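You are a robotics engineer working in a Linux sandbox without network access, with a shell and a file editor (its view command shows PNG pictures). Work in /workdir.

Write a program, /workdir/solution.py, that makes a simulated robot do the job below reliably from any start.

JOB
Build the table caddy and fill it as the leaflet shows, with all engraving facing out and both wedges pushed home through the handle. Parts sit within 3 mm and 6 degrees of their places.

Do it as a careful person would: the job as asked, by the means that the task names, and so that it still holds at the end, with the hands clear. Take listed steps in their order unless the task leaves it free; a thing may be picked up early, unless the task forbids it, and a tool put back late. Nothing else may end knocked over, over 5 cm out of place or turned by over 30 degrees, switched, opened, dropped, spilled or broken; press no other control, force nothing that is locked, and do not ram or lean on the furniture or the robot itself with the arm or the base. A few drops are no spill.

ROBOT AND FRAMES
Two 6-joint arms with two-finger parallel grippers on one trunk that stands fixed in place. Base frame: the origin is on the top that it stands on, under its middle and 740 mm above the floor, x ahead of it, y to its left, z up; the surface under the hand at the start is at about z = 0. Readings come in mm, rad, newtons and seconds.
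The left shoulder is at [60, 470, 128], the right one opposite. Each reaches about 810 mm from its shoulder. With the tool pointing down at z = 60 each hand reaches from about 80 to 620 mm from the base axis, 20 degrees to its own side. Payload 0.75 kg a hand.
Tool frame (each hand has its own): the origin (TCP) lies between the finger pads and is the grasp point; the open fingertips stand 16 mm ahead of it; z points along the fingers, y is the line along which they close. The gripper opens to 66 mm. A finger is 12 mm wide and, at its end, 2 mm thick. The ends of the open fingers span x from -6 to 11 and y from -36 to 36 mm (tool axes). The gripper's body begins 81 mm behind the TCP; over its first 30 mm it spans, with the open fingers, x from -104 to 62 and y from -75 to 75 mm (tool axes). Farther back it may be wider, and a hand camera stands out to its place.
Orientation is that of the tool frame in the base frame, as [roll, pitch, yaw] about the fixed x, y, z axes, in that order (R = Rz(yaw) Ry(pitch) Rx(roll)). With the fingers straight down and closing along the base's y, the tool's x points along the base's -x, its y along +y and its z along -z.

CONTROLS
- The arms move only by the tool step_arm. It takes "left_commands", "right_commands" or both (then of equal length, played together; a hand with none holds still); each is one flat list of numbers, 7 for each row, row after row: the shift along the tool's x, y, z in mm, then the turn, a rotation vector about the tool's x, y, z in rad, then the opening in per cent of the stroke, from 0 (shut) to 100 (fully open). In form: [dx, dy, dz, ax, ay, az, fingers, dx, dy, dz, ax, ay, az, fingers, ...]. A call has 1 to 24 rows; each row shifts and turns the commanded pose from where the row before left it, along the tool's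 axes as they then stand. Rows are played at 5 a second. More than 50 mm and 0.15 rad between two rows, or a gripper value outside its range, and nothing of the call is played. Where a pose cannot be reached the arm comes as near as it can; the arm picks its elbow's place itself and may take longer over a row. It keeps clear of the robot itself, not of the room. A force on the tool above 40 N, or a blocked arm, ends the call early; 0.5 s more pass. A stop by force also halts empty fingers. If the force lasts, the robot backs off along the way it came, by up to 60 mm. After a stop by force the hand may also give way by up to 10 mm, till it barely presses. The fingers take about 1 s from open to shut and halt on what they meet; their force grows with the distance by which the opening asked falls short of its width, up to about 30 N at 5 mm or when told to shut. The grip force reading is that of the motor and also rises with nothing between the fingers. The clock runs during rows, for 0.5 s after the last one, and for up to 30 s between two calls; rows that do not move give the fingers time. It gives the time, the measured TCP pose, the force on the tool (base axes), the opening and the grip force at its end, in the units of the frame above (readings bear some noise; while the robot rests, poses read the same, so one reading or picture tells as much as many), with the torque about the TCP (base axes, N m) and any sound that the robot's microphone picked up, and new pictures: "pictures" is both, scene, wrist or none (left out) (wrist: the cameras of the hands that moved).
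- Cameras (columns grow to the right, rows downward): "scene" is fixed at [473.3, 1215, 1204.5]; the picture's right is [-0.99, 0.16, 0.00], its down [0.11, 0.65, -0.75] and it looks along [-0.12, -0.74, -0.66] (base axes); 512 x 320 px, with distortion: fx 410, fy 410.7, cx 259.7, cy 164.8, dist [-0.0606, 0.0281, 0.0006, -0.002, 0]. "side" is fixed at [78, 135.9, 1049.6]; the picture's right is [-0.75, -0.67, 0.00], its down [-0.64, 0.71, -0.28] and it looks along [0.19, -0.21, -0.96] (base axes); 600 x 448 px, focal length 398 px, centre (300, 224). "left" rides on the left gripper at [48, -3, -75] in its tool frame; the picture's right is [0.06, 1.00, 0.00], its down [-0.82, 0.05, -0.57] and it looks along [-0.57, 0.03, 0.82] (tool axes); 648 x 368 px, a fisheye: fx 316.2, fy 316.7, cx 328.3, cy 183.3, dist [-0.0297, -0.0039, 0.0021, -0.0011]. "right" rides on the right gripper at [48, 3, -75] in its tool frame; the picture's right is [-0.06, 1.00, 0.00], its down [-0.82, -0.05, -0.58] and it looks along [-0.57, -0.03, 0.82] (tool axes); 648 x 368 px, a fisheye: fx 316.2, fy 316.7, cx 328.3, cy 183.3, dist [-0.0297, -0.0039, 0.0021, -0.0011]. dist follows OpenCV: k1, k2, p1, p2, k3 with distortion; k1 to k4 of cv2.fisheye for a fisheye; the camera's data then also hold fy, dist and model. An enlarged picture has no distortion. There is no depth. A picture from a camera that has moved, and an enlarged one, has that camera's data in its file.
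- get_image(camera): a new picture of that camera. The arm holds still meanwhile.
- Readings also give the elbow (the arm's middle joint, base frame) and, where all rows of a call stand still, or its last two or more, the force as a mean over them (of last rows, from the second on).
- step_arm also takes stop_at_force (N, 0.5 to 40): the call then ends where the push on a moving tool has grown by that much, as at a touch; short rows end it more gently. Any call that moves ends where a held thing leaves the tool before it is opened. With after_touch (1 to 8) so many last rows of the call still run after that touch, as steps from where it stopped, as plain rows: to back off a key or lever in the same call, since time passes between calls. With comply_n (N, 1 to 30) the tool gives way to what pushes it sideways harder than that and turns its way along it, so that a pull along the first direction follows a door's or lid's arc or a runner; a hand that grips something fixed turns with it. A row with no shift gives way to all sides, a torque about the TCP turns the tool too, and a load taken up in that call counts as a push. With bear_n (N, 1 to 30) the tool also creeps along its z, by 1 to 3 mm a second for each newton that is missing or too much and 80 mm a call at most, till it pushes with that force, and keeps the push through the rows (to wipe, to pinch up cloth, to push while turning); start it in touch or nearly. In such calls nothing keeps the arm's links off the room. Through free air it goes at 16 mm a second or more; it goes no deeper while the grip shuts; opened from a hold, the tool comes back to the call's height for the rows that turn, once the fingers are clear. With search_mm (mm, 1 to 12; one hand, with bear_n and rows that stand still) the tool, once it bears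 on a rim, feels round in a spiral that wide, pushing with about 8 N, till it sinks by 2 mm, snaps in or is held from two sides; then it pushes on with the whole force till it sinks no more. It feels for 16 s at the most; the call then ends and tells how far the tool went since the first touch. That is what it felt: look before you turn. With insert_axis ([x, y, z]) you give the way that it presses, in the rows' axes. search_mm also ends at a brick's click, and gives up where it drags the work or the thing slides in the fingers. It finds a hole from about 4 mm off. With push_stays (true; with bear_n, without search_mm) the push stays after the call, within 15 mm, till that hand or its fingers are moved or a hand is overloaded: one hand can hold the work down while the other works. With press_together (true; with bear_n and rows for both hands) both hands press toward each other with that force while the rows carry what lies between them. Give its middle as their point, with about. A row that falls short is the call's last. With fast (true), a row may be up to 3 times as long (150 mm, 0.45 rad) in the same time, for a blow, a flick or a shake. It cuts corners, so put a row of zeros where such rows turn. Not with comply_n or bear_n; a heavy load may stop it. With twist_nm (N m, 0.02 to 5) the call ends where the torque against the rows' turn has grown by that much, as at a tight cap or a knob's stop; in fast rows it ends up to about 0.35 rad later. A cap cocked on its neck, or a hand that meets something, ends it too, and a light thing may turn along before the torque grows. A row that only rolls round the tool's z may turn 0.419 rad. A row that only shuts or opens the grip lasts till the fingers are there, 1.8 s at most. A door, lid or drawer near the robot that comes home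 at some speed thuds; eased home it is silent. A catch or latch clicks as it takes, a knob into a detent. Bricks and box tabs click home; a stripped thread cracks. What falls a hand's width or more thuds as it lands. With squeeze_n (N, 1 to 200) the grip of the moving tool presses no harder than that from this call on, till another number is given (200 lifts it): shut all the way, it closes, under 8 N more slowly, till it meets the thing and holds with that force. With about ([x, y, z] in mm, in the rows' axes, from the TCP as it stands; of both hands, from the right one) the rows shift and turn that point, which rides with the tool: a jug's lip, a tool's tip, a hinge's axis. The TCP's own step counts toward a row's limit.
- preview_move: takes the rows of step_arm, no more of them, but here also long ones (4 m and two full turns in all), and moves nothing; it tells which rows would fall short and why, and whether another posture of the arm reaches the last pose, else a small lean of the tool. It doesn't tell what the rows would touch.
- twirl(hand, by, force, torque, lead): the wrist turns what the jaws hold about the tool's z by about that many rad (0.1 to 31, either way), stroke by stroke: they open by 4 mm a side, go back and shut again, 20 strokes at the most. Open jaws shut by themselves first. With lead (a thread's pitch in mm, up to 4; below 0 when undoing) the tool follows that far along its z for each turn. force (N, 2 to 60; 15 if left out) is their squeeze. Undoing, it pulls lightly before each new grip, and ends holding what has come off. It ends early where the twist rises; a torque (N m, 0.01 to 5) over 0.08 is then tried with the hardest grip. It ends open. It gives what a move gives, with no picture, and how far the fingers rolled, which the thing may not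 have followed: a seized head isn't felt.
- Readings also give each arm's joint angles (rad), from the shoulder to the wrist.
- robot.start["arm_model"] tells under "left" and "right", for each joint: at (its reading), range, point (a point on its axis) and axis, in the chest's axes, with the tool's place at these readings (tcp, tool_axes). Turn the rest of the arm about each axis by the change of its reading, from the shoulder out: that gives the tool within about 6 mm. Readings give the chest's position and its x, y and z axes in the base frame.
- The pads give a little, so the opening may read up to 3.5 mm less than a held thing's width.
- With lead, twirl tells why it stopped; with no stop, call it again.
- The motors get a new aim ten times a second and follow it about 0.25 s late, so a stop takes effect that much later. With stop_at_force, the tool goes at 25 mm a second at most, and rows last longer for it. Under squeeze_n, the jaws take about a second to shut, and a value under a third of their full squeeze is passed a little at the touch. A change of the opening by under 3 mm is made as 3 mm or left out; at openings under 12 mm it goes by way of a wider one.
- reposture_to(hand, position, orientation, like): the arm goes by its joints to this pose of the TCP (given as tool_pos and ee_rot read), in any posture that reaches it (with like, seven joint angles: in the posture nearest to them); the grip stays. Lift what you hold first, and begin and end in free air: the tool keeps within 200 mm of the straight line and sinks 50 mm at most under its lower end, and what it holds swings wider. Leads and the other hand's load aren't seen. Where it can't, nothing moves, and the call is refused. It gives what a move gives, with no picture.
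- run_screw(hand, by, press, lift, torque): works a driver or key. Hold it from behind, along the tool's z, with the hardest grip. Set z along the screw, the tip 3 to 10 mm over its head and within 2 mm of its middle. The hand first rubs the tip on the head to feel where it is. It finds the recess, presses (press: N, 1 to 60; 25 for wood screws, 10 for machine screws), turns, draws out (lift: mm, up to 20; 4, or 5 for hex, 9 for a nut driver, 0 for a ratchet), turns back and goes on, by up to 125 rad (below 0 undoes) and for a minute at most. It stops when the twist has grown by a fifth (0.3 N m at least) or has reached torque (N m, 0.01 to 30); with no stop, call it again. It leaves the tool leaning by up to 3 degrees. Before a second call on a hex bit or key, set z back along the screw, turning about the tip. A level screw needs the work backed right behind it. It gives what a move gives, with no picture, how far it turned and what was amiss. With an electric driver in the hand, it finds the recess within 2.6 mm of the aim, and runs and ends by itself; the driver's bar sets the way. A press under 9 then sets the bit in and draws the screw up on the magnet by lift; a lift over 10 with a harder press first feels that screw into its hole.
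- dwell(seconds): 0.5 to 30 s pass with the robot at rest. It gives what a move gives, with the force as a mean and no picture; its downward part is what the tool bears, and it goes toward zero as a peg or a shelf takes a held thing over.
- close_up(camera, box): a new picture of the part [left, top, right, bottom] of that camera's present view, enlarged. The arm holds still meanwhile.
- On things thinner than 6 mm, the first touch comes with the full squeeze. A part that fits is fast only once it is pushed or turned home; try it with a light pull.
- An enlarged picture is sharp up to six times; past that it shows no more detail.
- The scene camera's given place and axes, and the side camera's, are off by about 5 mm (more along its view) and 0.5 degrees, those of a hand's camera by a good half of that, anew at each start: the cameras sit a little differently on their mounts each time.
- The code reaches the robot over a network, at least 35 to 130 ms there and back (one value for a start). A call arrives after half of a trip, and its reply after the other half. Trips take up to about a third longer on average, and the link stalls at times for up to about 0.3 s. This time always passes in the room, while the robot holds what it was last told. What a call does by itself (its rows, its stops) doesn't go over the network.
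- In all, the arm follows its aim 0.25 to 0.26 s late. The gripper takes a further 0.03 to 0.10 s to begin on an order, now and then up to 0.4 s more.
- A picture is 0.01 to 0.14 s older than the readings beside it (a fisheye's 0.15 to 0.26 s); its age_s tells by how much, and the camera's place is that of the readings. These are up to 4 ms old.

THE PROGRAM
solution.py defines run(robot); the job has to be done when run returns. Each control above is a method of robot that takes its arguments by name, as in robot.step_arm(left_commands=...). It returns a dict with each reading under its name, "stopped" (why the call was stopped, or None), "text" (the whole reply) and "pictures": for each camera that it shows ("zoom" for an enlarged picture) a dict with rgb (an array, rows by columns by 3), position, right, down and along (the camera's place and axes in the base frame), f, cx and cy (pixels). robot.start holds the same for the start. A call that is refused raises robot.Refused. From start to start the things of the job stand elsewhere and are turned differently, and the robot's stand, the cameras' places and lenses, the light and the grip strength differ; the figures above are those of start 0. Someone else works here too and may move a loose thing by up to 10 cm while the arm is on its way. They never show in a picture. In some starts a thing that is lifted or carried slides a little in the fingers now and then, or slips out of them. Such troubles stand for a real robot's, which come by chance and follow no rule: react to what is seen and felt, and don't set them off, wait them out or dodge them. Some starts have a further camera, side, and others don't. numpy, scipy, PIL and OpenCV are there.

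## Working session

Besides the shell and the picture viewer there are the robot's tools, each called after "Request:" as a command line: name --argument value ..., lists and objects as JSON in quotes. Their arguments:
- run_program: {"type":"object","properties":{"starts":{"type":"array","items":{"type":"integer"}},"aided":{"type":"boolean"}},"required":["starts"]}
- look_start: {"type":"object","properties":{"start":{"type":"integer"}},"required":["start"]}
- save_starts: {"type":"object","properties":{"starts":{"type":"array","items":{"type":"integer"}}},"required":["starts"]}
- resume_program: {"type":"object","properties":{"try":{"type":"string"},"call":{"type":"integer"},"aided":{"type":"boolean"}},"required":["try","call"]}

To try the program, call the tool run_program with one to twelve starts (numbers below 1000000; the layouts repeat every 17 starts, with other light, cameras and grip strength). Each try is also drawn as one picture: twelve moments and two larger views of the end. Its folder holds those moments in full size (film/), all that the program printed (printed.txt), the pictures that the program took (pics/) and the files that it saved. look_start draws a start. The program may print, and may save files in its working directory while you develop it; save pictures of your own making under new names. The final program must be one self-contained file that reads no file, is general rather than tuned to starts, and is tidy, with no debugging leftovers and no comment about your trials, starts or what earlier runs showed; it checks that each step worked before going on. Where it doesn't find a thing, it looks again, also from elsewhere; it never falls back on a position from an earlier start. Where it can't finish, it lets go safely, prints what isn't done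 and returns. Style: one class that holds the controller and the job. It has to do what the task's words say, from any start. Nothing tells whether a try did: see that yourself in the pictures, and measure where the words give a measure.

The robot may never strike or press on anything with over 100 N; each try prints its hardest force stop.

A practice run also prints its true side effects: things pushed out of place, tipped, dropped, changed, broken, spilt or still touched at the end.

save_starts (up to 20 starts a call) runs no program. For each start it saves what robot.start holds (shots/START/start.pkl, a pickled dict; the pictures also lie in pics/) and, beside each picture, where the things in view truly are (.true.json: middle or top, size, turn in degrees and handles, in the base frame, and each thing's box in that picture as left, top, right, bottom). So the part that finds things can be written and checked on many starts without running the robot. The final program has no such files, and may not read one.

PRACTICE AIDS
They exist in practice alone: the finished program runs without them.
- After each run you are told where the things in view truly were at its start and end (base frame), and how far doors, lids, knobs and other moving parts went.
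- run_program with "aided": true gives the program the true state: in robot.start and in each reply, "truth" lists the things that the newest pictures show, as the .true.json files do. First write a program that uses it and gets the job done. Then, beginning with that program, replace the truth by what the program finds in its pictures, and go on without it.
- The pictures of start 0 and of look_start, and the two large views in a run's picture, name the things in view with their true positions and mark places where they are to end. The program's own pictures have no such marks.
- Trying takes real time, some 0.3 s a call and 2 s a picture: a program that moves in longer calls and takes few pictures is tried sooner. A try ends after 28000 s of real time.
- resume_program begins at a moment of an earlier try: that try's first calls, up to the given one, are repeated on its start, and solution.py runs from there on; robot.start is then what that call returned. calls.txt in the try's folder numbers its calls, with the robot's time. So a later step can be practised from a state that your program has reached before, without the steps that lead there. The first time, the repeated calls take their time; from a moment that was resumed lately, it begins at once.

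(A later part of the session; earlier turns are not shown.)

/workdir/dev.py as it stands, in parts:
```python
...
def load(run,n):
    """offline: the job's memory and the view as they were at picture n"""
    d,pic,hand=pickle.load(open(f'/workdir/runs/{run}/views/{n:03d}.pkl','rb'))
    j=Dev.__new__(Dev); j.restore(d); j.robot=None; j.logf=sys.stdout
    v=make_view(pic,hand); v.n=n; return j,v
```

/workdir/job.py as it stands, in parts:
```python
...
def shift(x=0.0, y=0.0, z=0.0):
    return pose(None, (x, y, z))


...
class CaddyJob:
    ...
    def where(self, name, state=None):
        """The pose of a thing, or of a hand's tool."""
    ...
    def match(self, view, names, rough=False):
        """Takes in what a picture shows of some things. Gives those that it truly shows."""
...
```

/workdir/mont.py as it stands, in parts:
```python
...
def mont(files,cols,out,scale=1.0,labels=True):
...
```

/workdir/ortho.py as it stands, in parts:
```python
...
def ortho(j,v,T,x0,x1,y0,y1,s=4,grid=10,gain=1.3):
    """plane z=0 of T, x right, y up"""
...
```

```bash
cd /workdir && cat src/e_*.py src/f_*.py src/z_*.py
```

```text
    # ------------------------------------------------------------ planning

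    def motor_joints(self, hand, q):
        """The readings at which the joints truly stand at q."""
        frames, errors = arm_frames(hand, q), self.state[self.slots[hand]]
        return q - errors[:6] - errors[6:] * joint_loads(frames, joint_twists(frames))

    def reach(self, hand, T):
        """The joint angles for a tool pose, or None where it is out of reach."""
        q = arm_joints(hand, T)
        motor = q - self.state[self.slots[hand]][:6]
        return q if q[2] > JOINT_LOW[2] and (motor > JOINT_LOW).all() and (motor < JOINT_HIGH).all() else None

    def carried(self, hand):
        def root(name):
            parent = self.things[name].parent if name in self.things else None
            return root(parent) if parent else name
        return [name for name, thing in self.things.items() if thing.shape and root(name) == hand]

    def obstacles(self, hand, ignore=(), other_arm=True):
        """The planes of everything that this arm must keep off."""
        skip = [*ignore, *self.carried(hand)]
        parts = [placed(self.where(name), thing.shape.solids)
                 for name, thing in self.things.items() if thing.shape and name not in skip]
        if other_arm:
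            parts.append(self.hand_planes(OTHER[hand]) - [0, 0, 0, ARM_MARGIN])
        return np.vstack(parts + STANDS + [placed(np.eye(4), ROOM)])

    def hand_points(self, hand, opening=None, load=True):
        """Points of the gripper and of what it holds, in the tool's frame."""
        frames = finger_frames(np.eye(4), self.reply[hand + "_opening"] if opening is None else opening)
        parts = [apply(T, FINGER.points) for T in frames] + [s.points for s in PALM]
        for name in self.carried(hand) if load else ():
            T = inv(self.where(hand)) @ self.where(name)
            parts += [apply(T, s.points) for s in self.things[name].shape.solids]
        return np.vstack(parts)

    def clearance(self, hand, q, points, planes):
        frames = arm_frames(hand, q)
        cloud = [apply(frames[6], points), apply(frames[1], UPPER_ARM[0].points), apply(frames[2], LOWER_ARM[0].points)]
        return distances(planes, np.vstack(cloud)).min()

    def room_at(self, hand, T, points, planes):
        q = self.reach(hand, T)
        return -np.inf if q is None else self.clearance(hand, q, points, planes)

    def raised(self, hand, T, rise):
        """Joint angles for a pose higher up, drawn in towards the shoulder as far as that takes."""
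        inward = unit((SHOULDER[hand] - T[:3, 3]) * [1, 1, 0])
        for draw in (0, 25, 50, 90, 140):
            q = self.reach(hand, shift(*(inward * draw + [0, 0, rise])) @ T)
            if q is not None:
                return q
        return None

    def route(self, hand, goal, margin=MARGIN):
        """Joint angles along a free way to a tool pose, or None."""
        here, start, end = self.where(hand), self.true_joints(hand), self.reach(hand, goal)
        points, planes = self.hand_points(hand), self.obstacles(hand)
        if end is None or self.clearance(hand, end, points, planes) < 0:
            return None
        ends = [(q, self.clearance(hand, q, points, planes) - 2) for q in (start, end)]

        def free(q):
            need = min(margin, *(room + 0.15 * np.abs((q - other) * LEVERS).max() for other, room in ends))
            return self.clearance(hand, q, points, planes) >= need

        def between(a, b):
            return np.linspace(a, b, int(np.abs((b - a) * LEVERS).max() / 12) + 2)[1:]

        def passable(a, b):
            steps = between(a, b)
            return all(free(q) for k in (3, 1, 4, 2, 0) for q in steps[k::5])

        if passable(start, end):
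            return [start, *between(start, end)]
        nodes = [self.raised(hand, T, rise) for T in (here, goal) for rise in (30, 60, 110, 180)]
        nodes += [self.reach(hand, T @ shift(z=-back)) for T in (here, goal) for back in (30, 70, 130)]
        nodes = [q for q in nodes + [self.reach(hand, PARKED[hand]), (start + end) / 2] if q is not None]
        for a, b in self.random.integers(len(nodes), size=(70, 2)):
            q = (nodes[a] + nodes[b]) / 2 + self.random.normal(size=6) * [0.25, 0.2, 0.2, 0.2, 0.2, 0.4]
            nodes.append(np.clip(q, JOINT_LOW + 0.1, JOINT_HIGH - 0.1))
        nodes = np.array([start, end] + list(filter(free, nodes)))
        lengths, sound = np.linalg.norm((nodes[:, None] - nodes) * LEVERS, axis=2) + 30, set()
        for _ in range(400):
            before, chain = dijkstra(lengths, indices=1, return_predecessors=True)[1], [0]
            if before[0] < 0:
                return None
            while chain[-1] != 1:
                chain.append(before[chain[-1]])
            for a, b in zip(chain, chain[1:]):
                if (a, b) not in sound and not passable(nodes[a], nodes[b]):
                    lengths[a, b] = lengths[b, a] = np.inf
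                    break
                sound.add((a, b))
            else:
                return [start] + [q for a, b in zip(chain, chain[1:]) for q in between(nodes[a], nodes[b])]
        return None

    # ------------------------------------------------------------ moving

    def command(self, hand, T):
        """The pose to command for the tool to be truly at T."""
        q = arm_joints(hand, T @ inv(screw(self.state[self.slots[hand + " play"]])))
        return arm_frames(hand, self.motor_joints(hand, q))[-1]

    def play(self, hand, aims, rest=0, **options):
        """Commands poses one after the other, then rests for some rows."""
        rows, last = [], self.aim[hand]
        for aim in aims:
            step = gap(last, aim)
            count = int(max(np.linalg.norm(step[:3]) / 48, np.linalg.norm(step[3:]) / 0.145)) + 1
            rows += [blend(last, aim, (k + 1) / count) for k in range(count)]
            last = aim
        rows += [last] * rest
        for k in range(0, len(rows), 24):
            numbers = []
            for aim in rows[k:k + 24]:
                step = gap(self.aim[hand], aim)
                step = np.r_[step[:3].round(1), step[3:].round(4)]
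                numbers += [*step.tolist(), float(100 * self.opening[hand] / STROKE)]
                self.aim[hand] = self.aim[hand] @ pose(rot(step[3:]), step[:3])
            self.take(self.robot.step_arm(**{hand + "_commands": numbers}, **options))
            if self.reply["stopped"] or span(self.aim[hand], self.read[hand]) > 60:
                self.aim[hand] = self.read[hand]
                raise RuntimeError(f"the {hand} arm was stopped: {self.reply['stopped']}")

    def travel(self, hand, goal, rest=2, path=None):
        """Moves the tool to a pose through free air."""
        path = path or self.route(hand, goal) or self.route(hand, goal, MARGIN / 2)
        if path is None:
            raise RuntimeError(f"no free way for the {hand} arm")
        self.trim[hand] = np.zeros(6)
        poses = [arm_frames(hand, q)[-1] for q in path]
        steps = [gap(A, B) for A, B in zip(poses, poses[1:])]
        times = np.cumsum([0] + [max(np.linalg.norm(s[:3]) / 40, np.linalg.norm(s[3:]) / 0.13) for s in steps])
        count = int(times[-1] * 1.15) + 2
        phase = np.arange(1, count + 1) / count
        moments = (phase - 0.1 * np.sin(2 * np.pi * phase)) * times[-1]
        joints = np.array([np.interp(moments, times, column) for column in np.transpose(path)]).T
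        self.play(hand, [self.command(hand, arm_frames(hand, q)[-1]) for q in joints], rest)

    def trimmed(self, hand, T):
        """The joint angles to command so that the tool, held back by friction, comes to rest at T."""
        return arm_joints(hand, self.command(hand, T)) + self.trim[hand]

    def slide(self, hand, goal, pace=10.0, rest=0, **options):
        """Moves the tool straight to a pose."""
        start, end = self.aim[hand], arm_frames(hand, self.trimmed(hand, goal))[-1]
        count = int(span(start, end) / pace) + 1
        self.play(hand, [blend(start, end, (k + 1) / count) for k in range(count)], rest, **options)

    def run_in(self, hand, goal, back):
        """Backs off and comes in again. Every joint comes from afar, so its friction acts the same each time."""
        start = arm_joints(hand, shift(*back) @ goal) - arm_joints(hand, goal)
        start = np.where(np.abs(start) > np.abs(RUN_UP) / 2, np.sign(start), np.sign(RUN_UP)) * np.maximum(
            np.abs(start), np.abs(RUN_UP))
        start[1] = min(start[1], RUN_UP[1])
        q = self.trimmed(hand, goal)
        self.play(hand, [arm_frames(hand, q + start * share)[-1]
                         for share in (0.35, 0.7, 1, 1, 0.8, 0.6, 0.4, 0.2, 0)], 2)

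    def miss(self, hand, goal, points, way):
        """How far points of the tool's frame lie from where they should. Along the way in it counts less."""
        errors = apply(self.where(hand), points) - apply(goal, points)
        along = errors @ unit(way)
        return max(np.linalg.norm(errors - np.outer(along, unit(way)), axis=1).max(), np.abs(along).max() / 3)

    def settle(self, hand, goal, back, points, tolerance, runs=4):
        """Runs in to a pose again and again, each time aiming off by what the run before missed."""
        for run in range(runs):
            self.run_in(hand, goal, back)
            miss = self.miss(hand, goal, points, back)
            if miss < tolerance * (1 + 0.1 * run):
                break
            error = arm_joints(hand, goal) - arm_joints(hand, self.where(hand))
            self.trim[hand] = np.clip(self.trim[hand] + error * (1 if miss > 3 else 0.4), -3 * DEG, 3 * DEG)

    def dipped(self, hand, T, point, depth):
        """A tool pose after the shoulder alone has lowered a point of the tool's frame."""
        q = arm_joints(hand, T)
        q[1] += depth / np.linalg.norm((apply(T, point) - SHOULDER[hand])[:2])
        return arm_frames(hand, q)[-1] @ inv(arm_frames(hand, arm_joints(hand, T))[-1]) @ T

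    def grip(self, hand, opening, rows=5, **options):
        self.opening[hand] = opening
        self.play(hand, [], rows, **options)

    # ------------------------------------------------------------ looking

    def viewpoint(self, hand, target, bearing, tilt, distance, roll):
        """The tool pose from which the hand's camera has a point ahead of the fingers."""
        sight = pose(None, target) @ turn("z", bearing) @ turn("y", -tilt) @ turn("z", roll) @ DOWN
        return sight @ shift(z=-distance) @ turn("y", 20) @ shift(*-self.mount[hand][:3, 3])

    def watch(self, hand, points, bearing, tilt, distance, roll=0.0, ignore=()):
        """Brings a hand's camera to where it has a clear view of some points, near the view asked for."""
        target, wish = (points.min(0) + points.max(0)) / 2, np.array([bearing, tilt, distance, roll])
        cloud, planes, screens = self.hand_points(hand), self.obstacles(hand), self.obstacles(hand, ignore, False)
        screens = np.vstack([screens, self.hand_planes(OTHER[hand])])
        sparse, choices = points[::len(points) // 40 + 1], []
        for k in range(160):
            change = self.random.normal(size=4) * k / 80
            T = self.viewpoint(hand, target, *(wish + change * [25, 12, 40, 35]))
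            if self.room_at(hand, T, cloud, planes) > MARGIN:
                hidden = blocked(screens, apply(T, self.mount[hand][:3, 3]), sparse, -1.0).mean()
                choices.append((np.linalg.norm(change) + 6 * hidden, k, T))
            if choices and min(choices)[0] < k / 60:
                break
        for _, _, T in sorted(choices)[:3]:
            path = self.route(hand, T)
            if path:
                self.travel(hand, T, 3, path)
                return True
        return False

    def look(self, hand, names, points=None, rough=False):
        return self.match(self.snap(hand, points), names, rough)

    # ------------------------------------------------------------ handling

    def choose_grasp(self, hand, name, grasps, goals, opening, lift):
        """Of (cost, grasp) pairs and end poses, those with the most room at both ends."""
        cloud, planes = self.hand_points(hand, opening, False), self.obstacles(hand, [name], False)
        here, best = self.where(name), (-np.inf, None, None)

        def room(T):
            raised = (shift(z=lift) @ T, T @ shift(z=-40))
            if any(self.reach(hand, pose_above) is None for pose_above in raised):
                return -np.inf
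            return min(self.room_at(hand, T, cloud, planes), 12)

        for cost, grasp in sorted(grasps, key=lambda pair: pair[0]):
            first = room(here @ grasp) if 12 - cost > best[0] else -np.inf
            for goal in goals if first - cost > best[0] else ():
                least = min(first, room(goal @ grasp))
                roll = abs(arm_joints(hand, goal @ grasp)[5] - arm_joints(hand, here @ grasp)[5])
                if least > 0 and least - cost - 0.3 * roll > best[0]:
                    best = (least - cost - 0.3 * roll, grasp, goal)
        if best[1] is None:
            raise RuntimeError(f"no room to handle the {name}")
        return best[1:]

    def close_on(self, hand, name, grasp, opening, clear, tolerance=1.2):
        """Comes to a thing along the fingers, looking on the way, and shuts them on it."""
        self.travel(hand, self.where(name) @ grasp @ shift(z=-clear - 25), 3)
        self.look(hand, self.near(name), self.outline(name))
        self.grip(hand, opening)
        goal = self.where(name) @ grasp
        back = -goal[:3, 2] * 16
        self.settle(hand, goal @ shift(z=-clear), back, [(0, 0, TIP)], tolerance)
        self.slide(hand, goal, 8, 1)
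        self.grip(hand, 0)

    def near(self, name):
        """The parts whose edges help to place this one."""
        middle = self.where(name)[:3, 3]
        return [other for other, thing in self.things.items()
                if thing.shape and thing.shape.flat and np.linalg.norm(self.where(other)[:3, 3] - middle) < 200]

    def attach_plate(self, hand, name):
        """Takes a plate to lie squarely between the fingers."""
        T = self.relative(name, hand)
        normal = np.array([0, np.sign(T[1, 2]), 0])
        R = rot(np.cross(T[:3, 2], normal)) @ T[:3, :3]
        self.put(name, pose(R, T[:3, 3] * [1, 0, 1]), spread(2, 2, 0.4, 0.7, 0.7, 2.5), hand)

    def tool_for(self, hand, name, T):
        """The tool pose that puts a held thing at T."""
        return T @ inv(self.relative(name, hand))

    def plate_grasps(self, name, overlap):
        """Pinches of a standing plate's top edge, over its middle where there is room."""
        top = WALL if "wall" in name else SHAPES[name].high[1]
        return [(abs(tilt) / 8 + abs(x) / 5, shift(x, top - overlap) @ turn("z", tilt) @ turn("x", 90)
                 @ turn("z", roll) @ shift(z=-TIP))
                for x in (0, -10, 10) for tilt in range(-40, 41, 10) for roll in (0, 180)]

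    def feet(self, hand, name):
        """The lowest corners of a held plate, in the tool's frame."""
        shape = SHAPES[name]
        lowest = shape.points[shape.points[:, 1] < shape.points[:, 1].min() + 1]
        return apply(self.relative(name, hand), [(x, shape.low[1], 0) for x in (lowest[:, 0].min(), lowest[:, 0].max())])

    def observe(self, hand, name, focus, rough=False):
        """Looks with the other hand's camera at a held thing and the place where it is to go."""
        seen = self.look(OTHER[hand], self.near("base") + [name], focus, rough)
        return name in seen and "base" in seen

    def height(self, name, place):
        """How far the highest end of a thing stands over its place on the base."""
        points = np.vstack([s.points for s in SHAPES[name].solids])
        return (apply(self.relative(name, "base"), points) - apply(place, points))[:, 2].max()

    def enter(self, hand, name, place, level, focus):
        """Hovers over the opening that a held thing meets `level` above its place, and dips it in."""
        def hover():
            feet = self.feet(hand, name)
            entry = self.tool_for(hand, name, shift(z=level - 1) @ self.where("base") @ place)
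            above = self.dipped(hand, entry, feet.mean(0), -4)
            return above, 18 * unit(apply(above, feet.mean(0)) - apply(entry, feet.mean(0))), feet

        for _ in range(4):
            self.settle(hand, *hover(), 0.45, 6)
            self.observe(hand, name, focus)
            above, back, feet = hover()
            if self.miss(hand, above, feet, back) < 0.7:
                break
        drop = self.height(name, place) - level + 6
        self.play(hand, [self.dipped(hand, self.aim[hand], feet.mean(0), drop * share) for share in (0.4, 0.7, 1)], 2)
        self.loosen("base", spread(1, 1, 0, 0, 0, 0.4))
        self.observe(hand, name, focus)
        return self.height(name, place) < level - 2.2


def run(robot):
    CaddyJob(robot).do_job()
```

```bash
cd /workdir && cat dev.py aid.py dev_plates.py raw.py multi.py build.py; ls
```

```text
import sys,os,pickle,time,traceback,copy
sys.path.insert(0,'/workdir')
from job import *
import job
np.set_printoptions(precision=2,suppress=True,linewidth=170)
def deg(g): return np.r_[g[:3],np.degrees(g[3:])]
def xyz(T): return np.r_[T[:3,3],Rotation.from_matrix(T[:3,:3]).as_euler('xyz',degrees=True)]
class Spy:
    def __init__(s,r): s.r=r; s.start=r.start; s.Refused=r.Refused; s.calls=0; s.last=None
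    def __getattr__(s,n):
        def call(**k): s.calls+=1; s.last=getattr(s.r,n)(**k); return s.last
        return call
class Dev(CaddyJob):
    def __init__(s,robot,resume=None):
        robot=Spy(robot); s.n=0; s.logf=open('log.txt','w'); os.makedirs('views',exist_ok=True)
        if resume:
            s.restore(resume); s.robot=robot; robot.calls=getattr(s,'calls',0); s.take(robot.start)
        else: super().__init__(robot)
    def accept(s,f): s.state,s.cov=f.state,f.cov
    def log(s,*a): print(f"[{s.reply['time']:.0f}]",*a,file=s.logf,flush=True)
    def memory(s):
        if s.robot is not None: s.calls=s.robot.calls
        d={k:v for k,v in s.__dict__.items() if k not in('robot','logf','views')}
        d['reply']={k:v for k,v in s.reply.items() if k!='pictures'}
        d['things']={n:Record(**{**t.__dict__,'shape':None if t.shape is SHAPES.get(n) else t.shape}) for n,t in s.things.items()}
        return d
    def restore(s,d):
        if isinstance(d,str): d=pickle.load(open(d,'rb'))
        if isinstance(d,tuple): d=d[0]
        s.anchor={}; s.__dict__.update(copy.deepcopy(d))
        for n,t in s.things.items(): t.shape=t.shape or SHAPES.get(n)
    def mark(s,tag):
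        s.calls=s.robot.calls
        pickle.dump(s.memory(),open(f'mark_{tag}.pkl','wb')); s.log('MARK',tag,'call',s.calls)
    def take(s,reply):
        super().take(reply)
        if reply.get('stopped') or 'short' in reply.get('text',''): s.log('STOP',reply['stopped'],[l for l in reply['text'].split('\n') if not l.startswith(('left_','right_','chest','time'))])
    def snap(s,hand,points=None):
        v=super().snap(hand,points); s.n+=1; v.n=s.n
        pic=list(s.robot.last['pictures'].values())[0]
        pickle.dump((s.memory(),pic,hand),open(f'views/{s.n:03d}.pkl','wb')); return v
    def fit(s,view,names,rough=False):
        t=time.process_time(); f=super().fit(view,names,rough)
        s.log('fit',view.n,view.hand,'rough' if rough else '',{n:(round(float(v),2),f.count[n]) for n,v in f.share.items()},f'{time.process_time()-t:.2f}s')
        if s.robot is not None: cv2.imwrite(f'views/{view.n:03d}.jpg',s.draw(view,names,f.state))
        return f
    def draw(s,view,names,state=None,scale=1):
        state=s.state if state is None else state
        im=np.ascontiguousarray(view.rgb[...,::-1].clip(0,255).astype(np.uint8))
        if scale!=1: im=cv2.resize(im,None,fx=scale,fy=scale,interpolation=cv2.INTER_CUBIC)
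        cam=s.where(view.hand+' camera',state)
        for n,(P,T,N,K) in s.visible_edges(view,names,state).items():
            p=(project(view,apply(inv(cam)@s.where(n,state),P))+0.5)*scale-0.5
            for q,k in zip(p,K): cv2.circle(im,tuple(np.round(q*16).astype(int).tolist()),12,[(0,0,255),(255,0,255),(0,255,0),(255,255,0)][k],-1,cv2.LINE_AA,4)
        cv2.putText(im,f'{view.n} {view.hand} t{s.reply["time"]:.0f}',(3,14),0,0.5,(0,255,255),1)
        return im
    def calib(s):
        for h in HANDS:
            e=s.state[s.slots[h]]; s.log(h,'off',np.degrees(e[:6]),'flex',np.degrees(e[7:11]),'mount',deg(s.state[s.slots[h+' camera']]),'+-',np.sqrt(np.diag(s.cov)[s.slots[h+' camera']])[:3],'play',deg(s.state[s.slots[h+' play']]))
def load(run,n):
    """offline: the job's memory and the view as they were at picture n"""
    d,pic,hand=pickle.load(open(f'/workdir/runs/{run}/views/{n:03d}.pkl','rb'))
    j=Dev.__new__(Dev); j.restore(d); j.robot=None; j.logf=sys.stdout
    v=make_view(pic,hand); v.n=n; return j,v
from dev import *
class Aid(Dev):
    NAMES={'ketchup bottle':'ketchup','mustard bottle':'mustard','salt shaker':'salt','pepper shaker':'pepper','toothpick dispenser':'toothpicks'}
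    def aided_survey(s):
        T={t['name']:t for t in s.robot.start['truth']}
        b=T['caddy base']; d=T['caddy deck']; h=T['caddy handle']['centre']
        R=shift(h[0]-110,h[1],0)
        s.put('racks',R,spread(1,1,.2,.05,.05,.2)); s.put('walls',R,spread(0,0,0,0,0,0))
        for n,P in IN_RACK.items(): s.put(n,P,spread(1.5,.3,.6,1.5,.3,.2),'racks')
        s.put('base',shift(*b['centre'][:2],BASE_TOP-BASE_THICK/2)@turn('z',b['yaw']),spread(1,1,.3,.1,.1,.5))
        s.put('deck',shift(*d['centre'][:2],23)@turn('z',-90),spread(1,1,.5,.1,.1,.5))
        l=T.get('caddy leaflet',{'centre':[600,28],'yaw':-90}); s.put('leaflet',shift(*l['centre'][:2])@turn('z',l['yaw']+90),spread(0,0,0,0,0,0))
        for k,n in s.NAMES.items():
            if k in T: s.put(n,shift(*T[k]['centre'][:2]),spread(1.5,1.5,.2,.1,.1,0))
            else: s.log('not in truth',n)
    def truth(s,*names):
        for t in s.robot.last.get('truth',[]):
            if any(n in t['name'] for n in names): s.log('   truth',t['name'],t['centre'],t['yaw'],t['tilt'])
    def run_in(s,hand,goal,back):
        super().run_in(hand,goal,back)
        T=s.where(hand); s.log('   run',hand,'err',T[:3,3]-goal[:3,3],np.degrees(rotvec(T[:3,:3]@goal[:3,:3].T)),'q',np.degrees(arm_joints(hand,T)-arm_joints(hand,goal)),'F',s.reply[hand+'_wrist_force'])
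    def miss(s,*a):
        m=super().miss(*a); s.log('      miss',round(m,2)); return m
    def rel(s,name,place=None):
        s.log(name,'vs place',deg(gap(ON_BASE[name] if place is None else place,s.relative(name,'base'))),'in parent',deg(s.state[s.slots[name]]))
import sys
sys.path.insert(0,'/workdir')
from aid import *
def run(robot):
    j=Aid(robot); j.aided_survey()
    try: body(j)
    except Exception: j.log(traceback.format_exc())
def calib(j):
    for h,sg in (('right',-1),('left',1)):
        j.travel(OTHER[h],PARKED[OTHER[h]])
        for a in ((-70,15,300,0),(-70,25,280,70),(-70,25,280,-70),(-90,48,300,0)):
            P=j.outline('base')
            if j.watch(h,P,a[0]*sg,*a[1:],ignore=['base']): j.look(h,['base'],P,True)
        if h=='right':
            P=j.outline('deck')
            if j.watch(h,P,35,25,280,ignore=['deck']): j.look(h,['deck'],P,True)
    names=list(IN_RACK)
    P=j.outline(*names[:5])
    for a in ((-70,35,330),(-10,45,330)):
        if j.watch('left',P,*a,ignore=names+['racks']): j.look('left',names,P,True)
    j.calib()
    h='left'
    B=j.where('base')
    if abs(gap(B,SITE)[5])>np.pi/2: j.put('base',B@turn('z',180),spread(.5,.5,.3,.1,.1,.2))
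    grasps=[(0,shift(u,v*64,BASE_THICK/2-5+TIP)@turn('z',r)@DOWN) for u in(-55,55) for v in(-1,1) for r in(0,180)]
    g,goal=j.choose_grasp(h,'base',grasps,[SITE],14,30); j.log('grasp',xyz(g))
    j.close_on(h,'base',g,14,9,0.8)
    rel=j.relative(h,'base')
    j.trim[h]*=0
    j.slide(h,SITE@rel,12,2)
    T=j.where(h)@inv(rel)
    j.put('base',shift(*T[:2,3],SITE[2,3])@turn('z',heading(T[:3,0])),spread(4,4,.3,.1,.1,3))
    j.grip(h,14); j.slide(h,shift(z=40)@j.where(h)); j.grip(h,STROKE,1)
    P=j.outline('base')
    if j.watch(h,P,-70,20,280,ignore=['base']): j.look(h,['base'],P,True)
    j.log('base',xyz(j.where('base'))); j.truth('base')
    j.mark('based')
def plate(j,name,overlap,views,levels=(8,)):
    h='left'; place=ON_BASE[name]; B=j.where('base')
    places=[place]+([] if 'long' in name or name=='plaque' else [place@turn('y',180)])
    g,goal=j.choose_grasp(h,name,j.plate_grasps(name,overlap),[B@p for p in places],24,40)
    place=inv(B)@goal; j.log(name,'grasp',xyz(g),'goal',xyz(goal))
    j.travel('right',PARKED['right'])
    j.close_on(h,name,g,24,overlap+4)
    j.log('opening',j.reply[h+'_opening'],j.reply[h+'_gripper_force'],deg(gap(j.where(name)@g,j.where(h))))
    j.attach_plate(h,name); j.trim[h]*=0
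    j.slide(h,shift(z=35)@j.where(h),10)
    j.travel(h,j.tool_for(h,name,shift(z=levels[0]+16)@goal))
    s=SHAPES[name]
    focus=apply(goal,corners(s.low[0],s.high[0],-8,60,-30,30))
    for k,view in enumerate(views):
        j.log('watch',j.watch('right',focus,*view,ignore=[name,'base']))
        j.observe(h,name,focus,k==0); j.rel(name,place)
    for level in levels:
        for attempt in range(4):
            ok=j.enter(h,name,place,level,focus); j.log('ENTER',name,level,attempt,ok); j.rel(name,place)
            if ok: break
        else: raise RuntimeError('not entered')
        if level>10:
            j.slide(h,j.tool_for(h,name,shift(z=16)@j.where('base')@place),5,2); j.loosen('base',spread(2,2,0,0,0,1)); j.observe(h,name,focus,True); j.rel(name,place)
    j.slide(h,j.tool_for(h,name,shift(z=-1 if 'long' not in name else 2)@j.where('base')@place),3,1); j.log('F',j.reply['left_wrist_force']); j.rel(name,place)
    j.grip(h,20); j.trim[h]*=0; j.slide(h,j.where(h)@shift(z=-45),10); j.grip(h,STROKE,1)
    j.put(name,place,spread(.5,2,.5,2,.3,1),'base'); j.loosen('base',spread(2,2,0,0,0,1))
    j.observe(h,name,focus,True); j.rel(name,place)
    j.mark(name.replace(' ','_'))
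def body(j):
    calib(j)
    plate(j,'handle',22,[(60,55,330),(150,55,330)])
    plate(j,'first end wall',15,[(45,55,300),(90,55,300)])
    plate(j,'second end wall',15,[(135,55,300),(90,55,300)])
    plate(j,'second long wall',14,[(60,45,330),(150,50,330)],(50,8))
    plate(j,'first long wall',14,[(60,55,330),(150,55,330)],(50,8))
# raw.py RUN cols scale n... : raw pictures (or with prefix j: drawn) -> v/a.png
import sys,pickle,cv2
from mont import mont
ims=[]
for n in sys.argv[4:]:
    if n[0]=='j': ims.append(cv2.imread(f'runs/{sys.argv[1]}/views/{int(n[1:]):03d}.jpg')); continue
    d,pic,h=pickle.load(open(f'runs/{sys.argv[1]}/views/{int(n):03d}.pkl','rb')); im=pic['rgb'][...,::-1].copy(); cv2.putText(im,n+' '+h,(3,14),0,0.5,(0,255,255),1); ims.append(im)
mont(ims,int(sys.argv[2]),'v/a.png',float(sys.argv[3]))
# multi.py RUNNO cols scale starts(comma) n... -> v/a.png
import sys,pickle,cv2
from mont import mont
ims=[]
for s in sys.argv[4].split(','):
  for n in sys.argv[5:]:
    r=f'runs/{sys.argv[1]}_start{s}/views'
    if n[0]=='j': ims.append(cv2.imread(f'{r}/{int(n[1:]):03d}.jpg')); continue
    d,pic,h=pickle.load(open(f'{r}/{int(n):03d}.pkl','rb')); im=pic['rgb'][...,::-1].copy(); cv2.putText(im,f's{s} {n} {h}',(3,14),0,0.5,(0,255,255),1); ims.append(im)
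mont(ims,int(sys.argv[2]),'v/a.png',float(sys.argv[3]))
import glob,sys
src=''.join(open(f).read() for f in sorted(glob.glob('/workdir/src/*.py'),key=lambda f:(f.split('/')[-1][0],f.split('/')[-1][1]!='_',f)))
open('/workdir/job.py','w').write(src)
if len(sys.argv)>1: open('/workdir/solution.py','w').write(src)
__pycache__
aid.py
ba.py
build.py
cal1.py
cal2.py
dev.py
dev_plates.py
dump.py
job.py
kin.py
meas1.py
meas2.py
meas3.py
mont.py
multi.py
ortho.py
pics
plot.py
raw.py
resid.py
runs
shots
solution.py
src
start0
stats.py
stats2.py
t.py
tab2.py
tools_cmp.py
tools_tab.py
v
vis.py
xlib.py
```

```bash
cd /workdir; ls runs | tail -30; cat stats.py stats2.py mont.py ortho.py; nproc
```

```text
012_start4
013_start14
013_start4
014_start14
015_start0
015_start14
016_start14
017_start14
018_start0
018_start14
018_start3
019_start0
019_start14
019_start3
020_start0
021_start0
021_start3
022_start3
023_start0
023_start14
023_start3
024_start3
025_start13
025_start16
025_start2
025_start25
025_start3
025_start5
025_start6
025_start7
from dev import *
import collections
D={}
for s in (2,3,5,6,13,16,25):
    run=f'025_start{s}'; j,_=load(run,1); j.log=lambda *a:None; del j.things['unknown']; views={}
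    for n in range(1,25):
        k,v=load(run,n)
        for h in HANDS: j.note(h,k.read[h],0.4)
        j.reply=k.reply
        if n in (2,3,4,5,9,10,11,12): j.match(v,['base'],True)
        elif n==7: j.match(v,['deck'],True)
        elif n in (14,16): j.match(v,list(IN_RACK),True)
        if v.fisheye is not None: views[n]=(v,dict(k.read))
    for n,(v,read) in views.items():
        for h in HANDS: j.note(h,read[h],0.4)
        v.camera=j.where(v.hand+' camera'); v.linear=None; v.rgb=v.rgb.astype(np.uint8)
        v.screens=np.vstack([j.hand_planes(v.hand,None,True),j.hand_planes(OTHER[v.hand])])
    D[s]=({n:j.where(n) for n in j.things},{n:v for n,(v,_) in views.items()})
pickle.dump(D,open('v/survey.pkl','wb'))
from dev import *
import collections
D=pickle.load(open('v/survey.pkl','rb')); C=collections.defaultdict(list)
for s,(P,views) in D.items():
    tabs=[]
    for n,v in views.items():
        def col(X):
            px=project(v,apply(inv(v.camera),X)); ok=in_frame(v,px)&~blocked(v.screens,v.camera[:3,3],X,3)&(apply(inv(v.camera),X)[:,2]>20)
            return lookup(v.rgb.astype(float).transpose(2,0,1)[0],v,px)[ok],px[ok]
        def rgb(X):
            _,px=col(np.array(X,float)); i=(px+.5).astype(int); return v.rgb[i[:,1],i[:,0]].astype(float)
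        G=np.array([(x,y,0) for x in range(80,600,15) for y in range(-560,400,15)]); c=rgb(G); c=c[c[:,2]>c[:,0]]
        t=np.median(c,0); tabs.append(t)
        C['table'].append(c[::40]/t)
        for name in ('ketchup','mustard','salt','pepper','toothpicks'):
            if s==13 and name=='mustard': continue
            eye=v.camera[:3,3]; p=P[name][:3,3]; d=eye-p
            if np.hypot(*d[:2])<0.45*d[2] or np.linalg.norm(d)>650: continue
            r=SHAPES[name].radius; side=unit(np.cross(d,(0,0,1))); f=unit(d*[1,1,0])
            C[name].append(rgb([p+f*r*.8+side*r*a+(0,0,z) for a in(-.5,0,.5) for z in (12,25,40,52)])/t)
            if name in('salt','pepper','toothpicks'): C[name+' cap'].append(rgb([p+side*r*a+(0,0,86) for a in(-.4,0,.4)])/t)
        C['base'].append(rgb(apply(P['base'],[(x,y,5) for x in(-80,0,80) for y in(-28,28)]))/t)
        C['rack'].append(rgb(apply(P['racks'],[(x,y,20) for x in(-120,-80,-25,25,80) for y in(-60,0,60)]))/t)
        C['leaflet'].append(rgb(apply(P['leaflet'],[(-96+z*96/265,y,z) for z in(10,100,200) for y in(-190,0,190)]))/t)
        C['wall'].append(rgb(apply(P['racks'],[(x,-880,80) for x in(-100,0,100,200)]))/t)
    print(s,np.array(tabs).min(0),np.array(tabs).max(0))
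for k,c in C.items():
    c=np.log(np.vstack(c)+0.03); f=np.c_[c[:,0]-c[:,1],c[:,1]-c[:,2],c[:,1]]
    print(f'{k:15s}',len(c),*[f'{n}: {np.percentile(f[:,i],[10,25,50,75,90])}' for i,n in enumerate(('r-g','g-b','g'))])
import sys,cv2,numpy as np
def mont(files,cols,out,scale=1.0,labels=True):
    ims=[cv2.imread(f) if isinstance(f,str) else f for f in files]
    ims=[cv2.resize(i,None,fx=scale,fy=scale,interpolation=cv2.INTER_CUBIC if scale>1 else cv2.INTER_AREA) for i in ims]
    h=max(i.shape[0] for i in ims); w=max(i.shape[1] for i in ims)
    rows=(len(ims)+cols-1)//cols
    M=np.zeros((rows*h,cols*w,3),np.uint8)
    for k,i in enumerate(ims):
        r,c=divmod(k,cols); M[r*h:r*h+i.shape[0],c*w:c*w+i.shape[1]]=i
        if labels and isinstance(files[k],str): cv2.putText(M,files[k][-28:],(c*w+3,r*h+12),0,0.4,(0,255,255),1)
    cv2.imwrite(out,M)
if __name__=='__main__':
    mont(sys.argv[4:],int(sys.argv[2]),sys.argv[1],float(sys.argv[3]))
from dev import *
from mont import mont
def ortho(j,v,T,x0,x1,y0,y1,s=4,grid=10,gain=1.3):
    """plane z=0 of T, x right, y up"""
    X,Y=np.meshgrid(np.arange(x0,x1,1/s),np.arange(y1,y0,-1/s))
    P=apply(inv(j.where(v.hand+' camera'))@T,np.stack([X,Y,0*X],-1)); p=project(v,P).astype(np.float32)
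    im=(cv2.remap(v.rgb,p[...,0],p[...,1],cv2.INTER_CUBIC)*gain).clip(0,255).astype(np.uint8)[...,::-1].copy(); ov=im.copy()
    for x in range(int(np.ceil(x0/grid))*grid,int(x1),grid):
        cv2.line(ov,(int((x-x0)*s),0),(int((x-x0)*s),9999),(255,255,0),1)
        if x%(2*grid)==0: cv2.putText(im,str(x),(int((x-x0)*s)+1,10),0,0.35,(0,255,255),1)
    for y in range(int(np.ceil(y0/grid))*grid,int(y1),grid):
        cv2.line(ov,(0,int((y1-y)*s)),(9999,int((y1-y)*s)),(255,255,0),1)
        if y%(2*grid)==0: cv2.putText(im,str(y),(0,int((y1-y)*s)-1),0,0.35,(0,255,255),1)
    return cv2.addWeighted(im,0.8,ov,0.2,0)
2
```

View /workdir/start0/pics/000_scene.png

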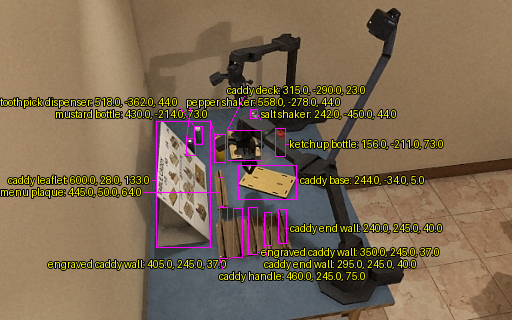

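View /workdir/start0/pics/000_side.png

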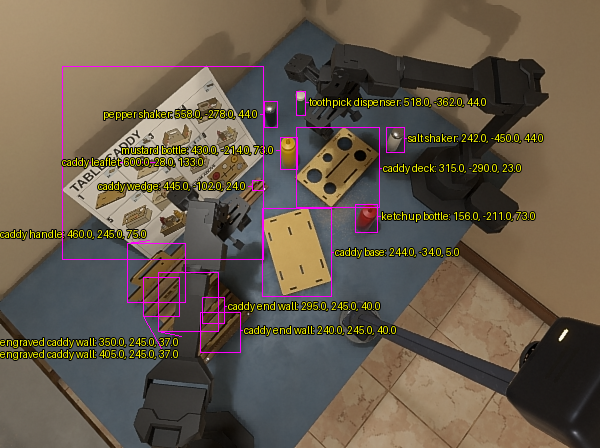

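```bash
cd /workdir && python3 raw.py 025_start5 2 1.0 14 16 18 7
```

```text
(no output)
```

View /workdir/v/a.png

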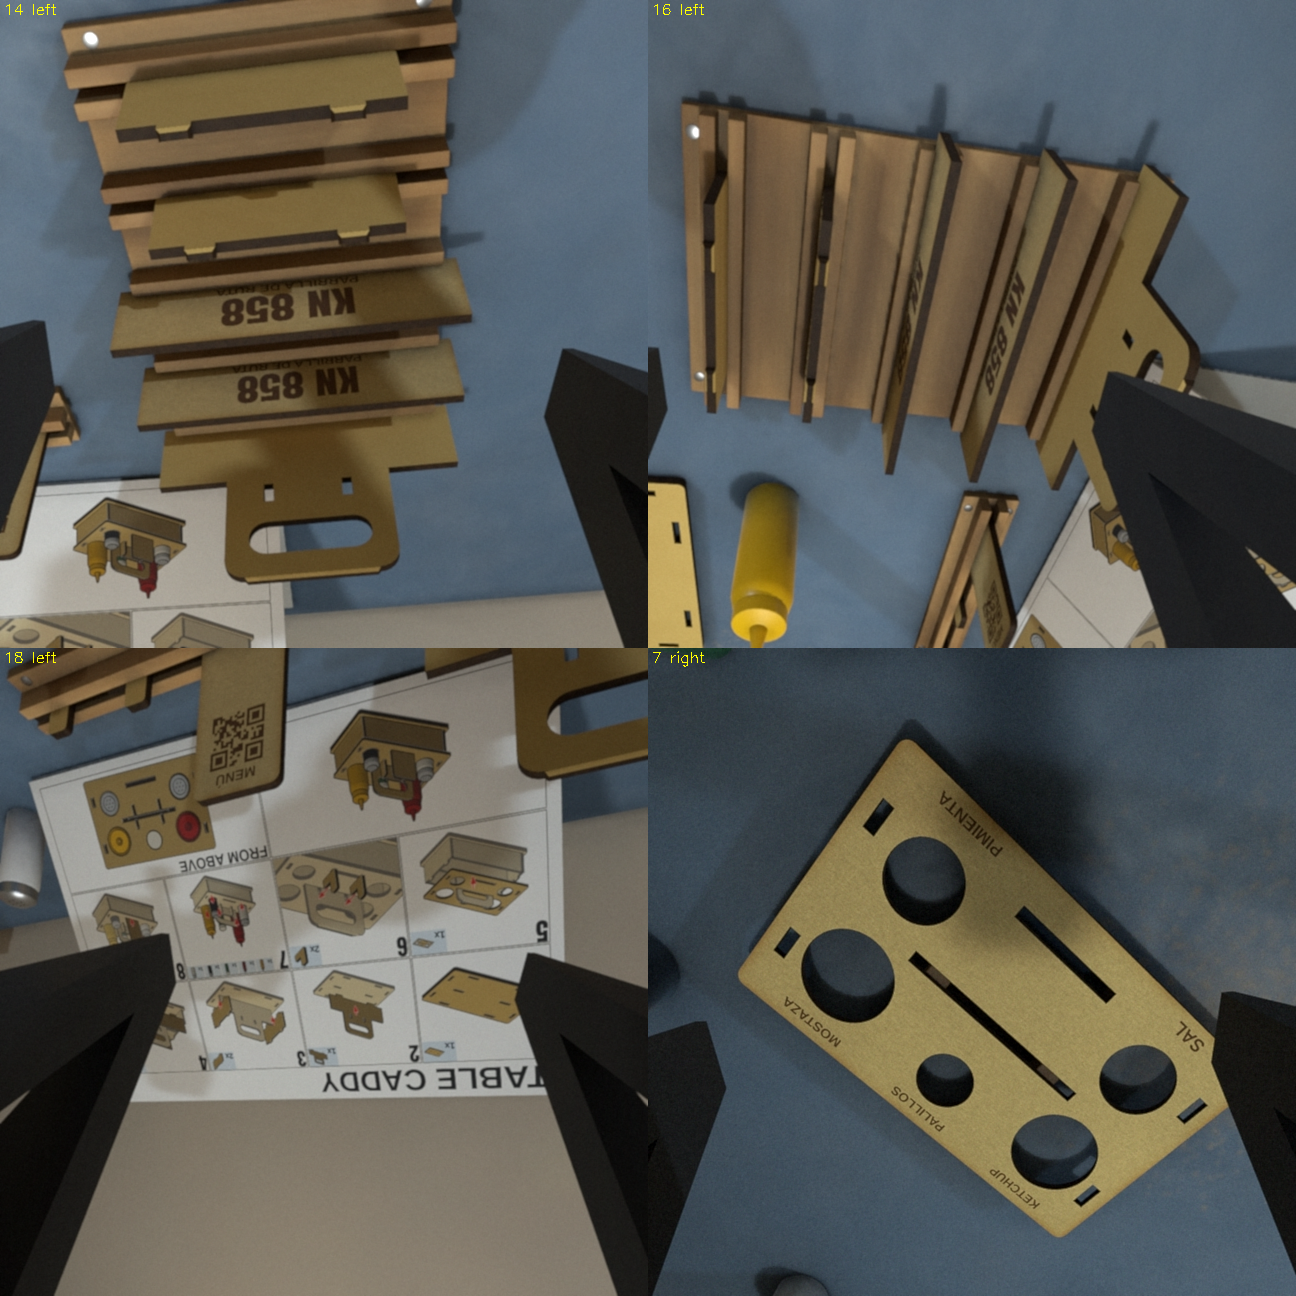

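```bash
cd /workdir && cat > t.py <<'EOF'
from ortho import *
D=pickle.load(open('v/survey.pkl','rb'))
ims=[]
j,v=load('025_start5',16); j.log=lambda *a:None; del j.things['unknown']
j.match(v,list(IN_RACK),True)
ims.append(ortho(j,v,j.where('racks')@shift(z=24),-140,10,-90,10,4))
for n in (7,):
    j,v=load('025_start2',n); j.log=lambda *a:None; del j.things['unknown']
    ims.append(ortho(j,v,j.where('racks')@shift(z=20),-150,70,-620,-420,2.6))
mont(ims,2,'v/a.png',1)
EOF
python3 t.py; ls runs/007_start13 runs/007_start13/pics | head -40; cat dump.py
```

```text
runs/007_start13:
calls.txt
film
film.png
log.pkl
pics
printed.txt
solution.py

runs/007_start13/pics:
000_left.json
000_left.png
000_right.json
000_right.png
000_scene.json
000_scene.png
000_side.json
000_side.png
005_left.json
005_left.png
007_left.json
007_left.png
010_left.json
010_left.png
013_left.json
013_left.png
016_zoom.json
016_zoom.png
018_zoom.json
018_zoom.png
029_left.json
029_left.png
031_left.json
031_left.png
034_left.json
034_left.png
037_left.json
037_left.png
040_zoom.json
040_zoom.png
import pickle,sys,cv2
from mont import mont
L=pickle.load(open(sys.argv[1]+'/log.pkl','rb'))
tags=sys.argv[4:]
if not tags: print([p['tag'] for p in L])
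else:
    ims=[]
    for t in tags:
        for p in L:
            if p['tag']==t:
                im=p['rgb'][...,::-1].copy(); cv2.putText(im,t,(3,12),0,0.4,(0,255,255),1); ims.append(im)
    mont(ims,int(sys.argv[2]),'v/a.png',float(sys.argv[3]))
```

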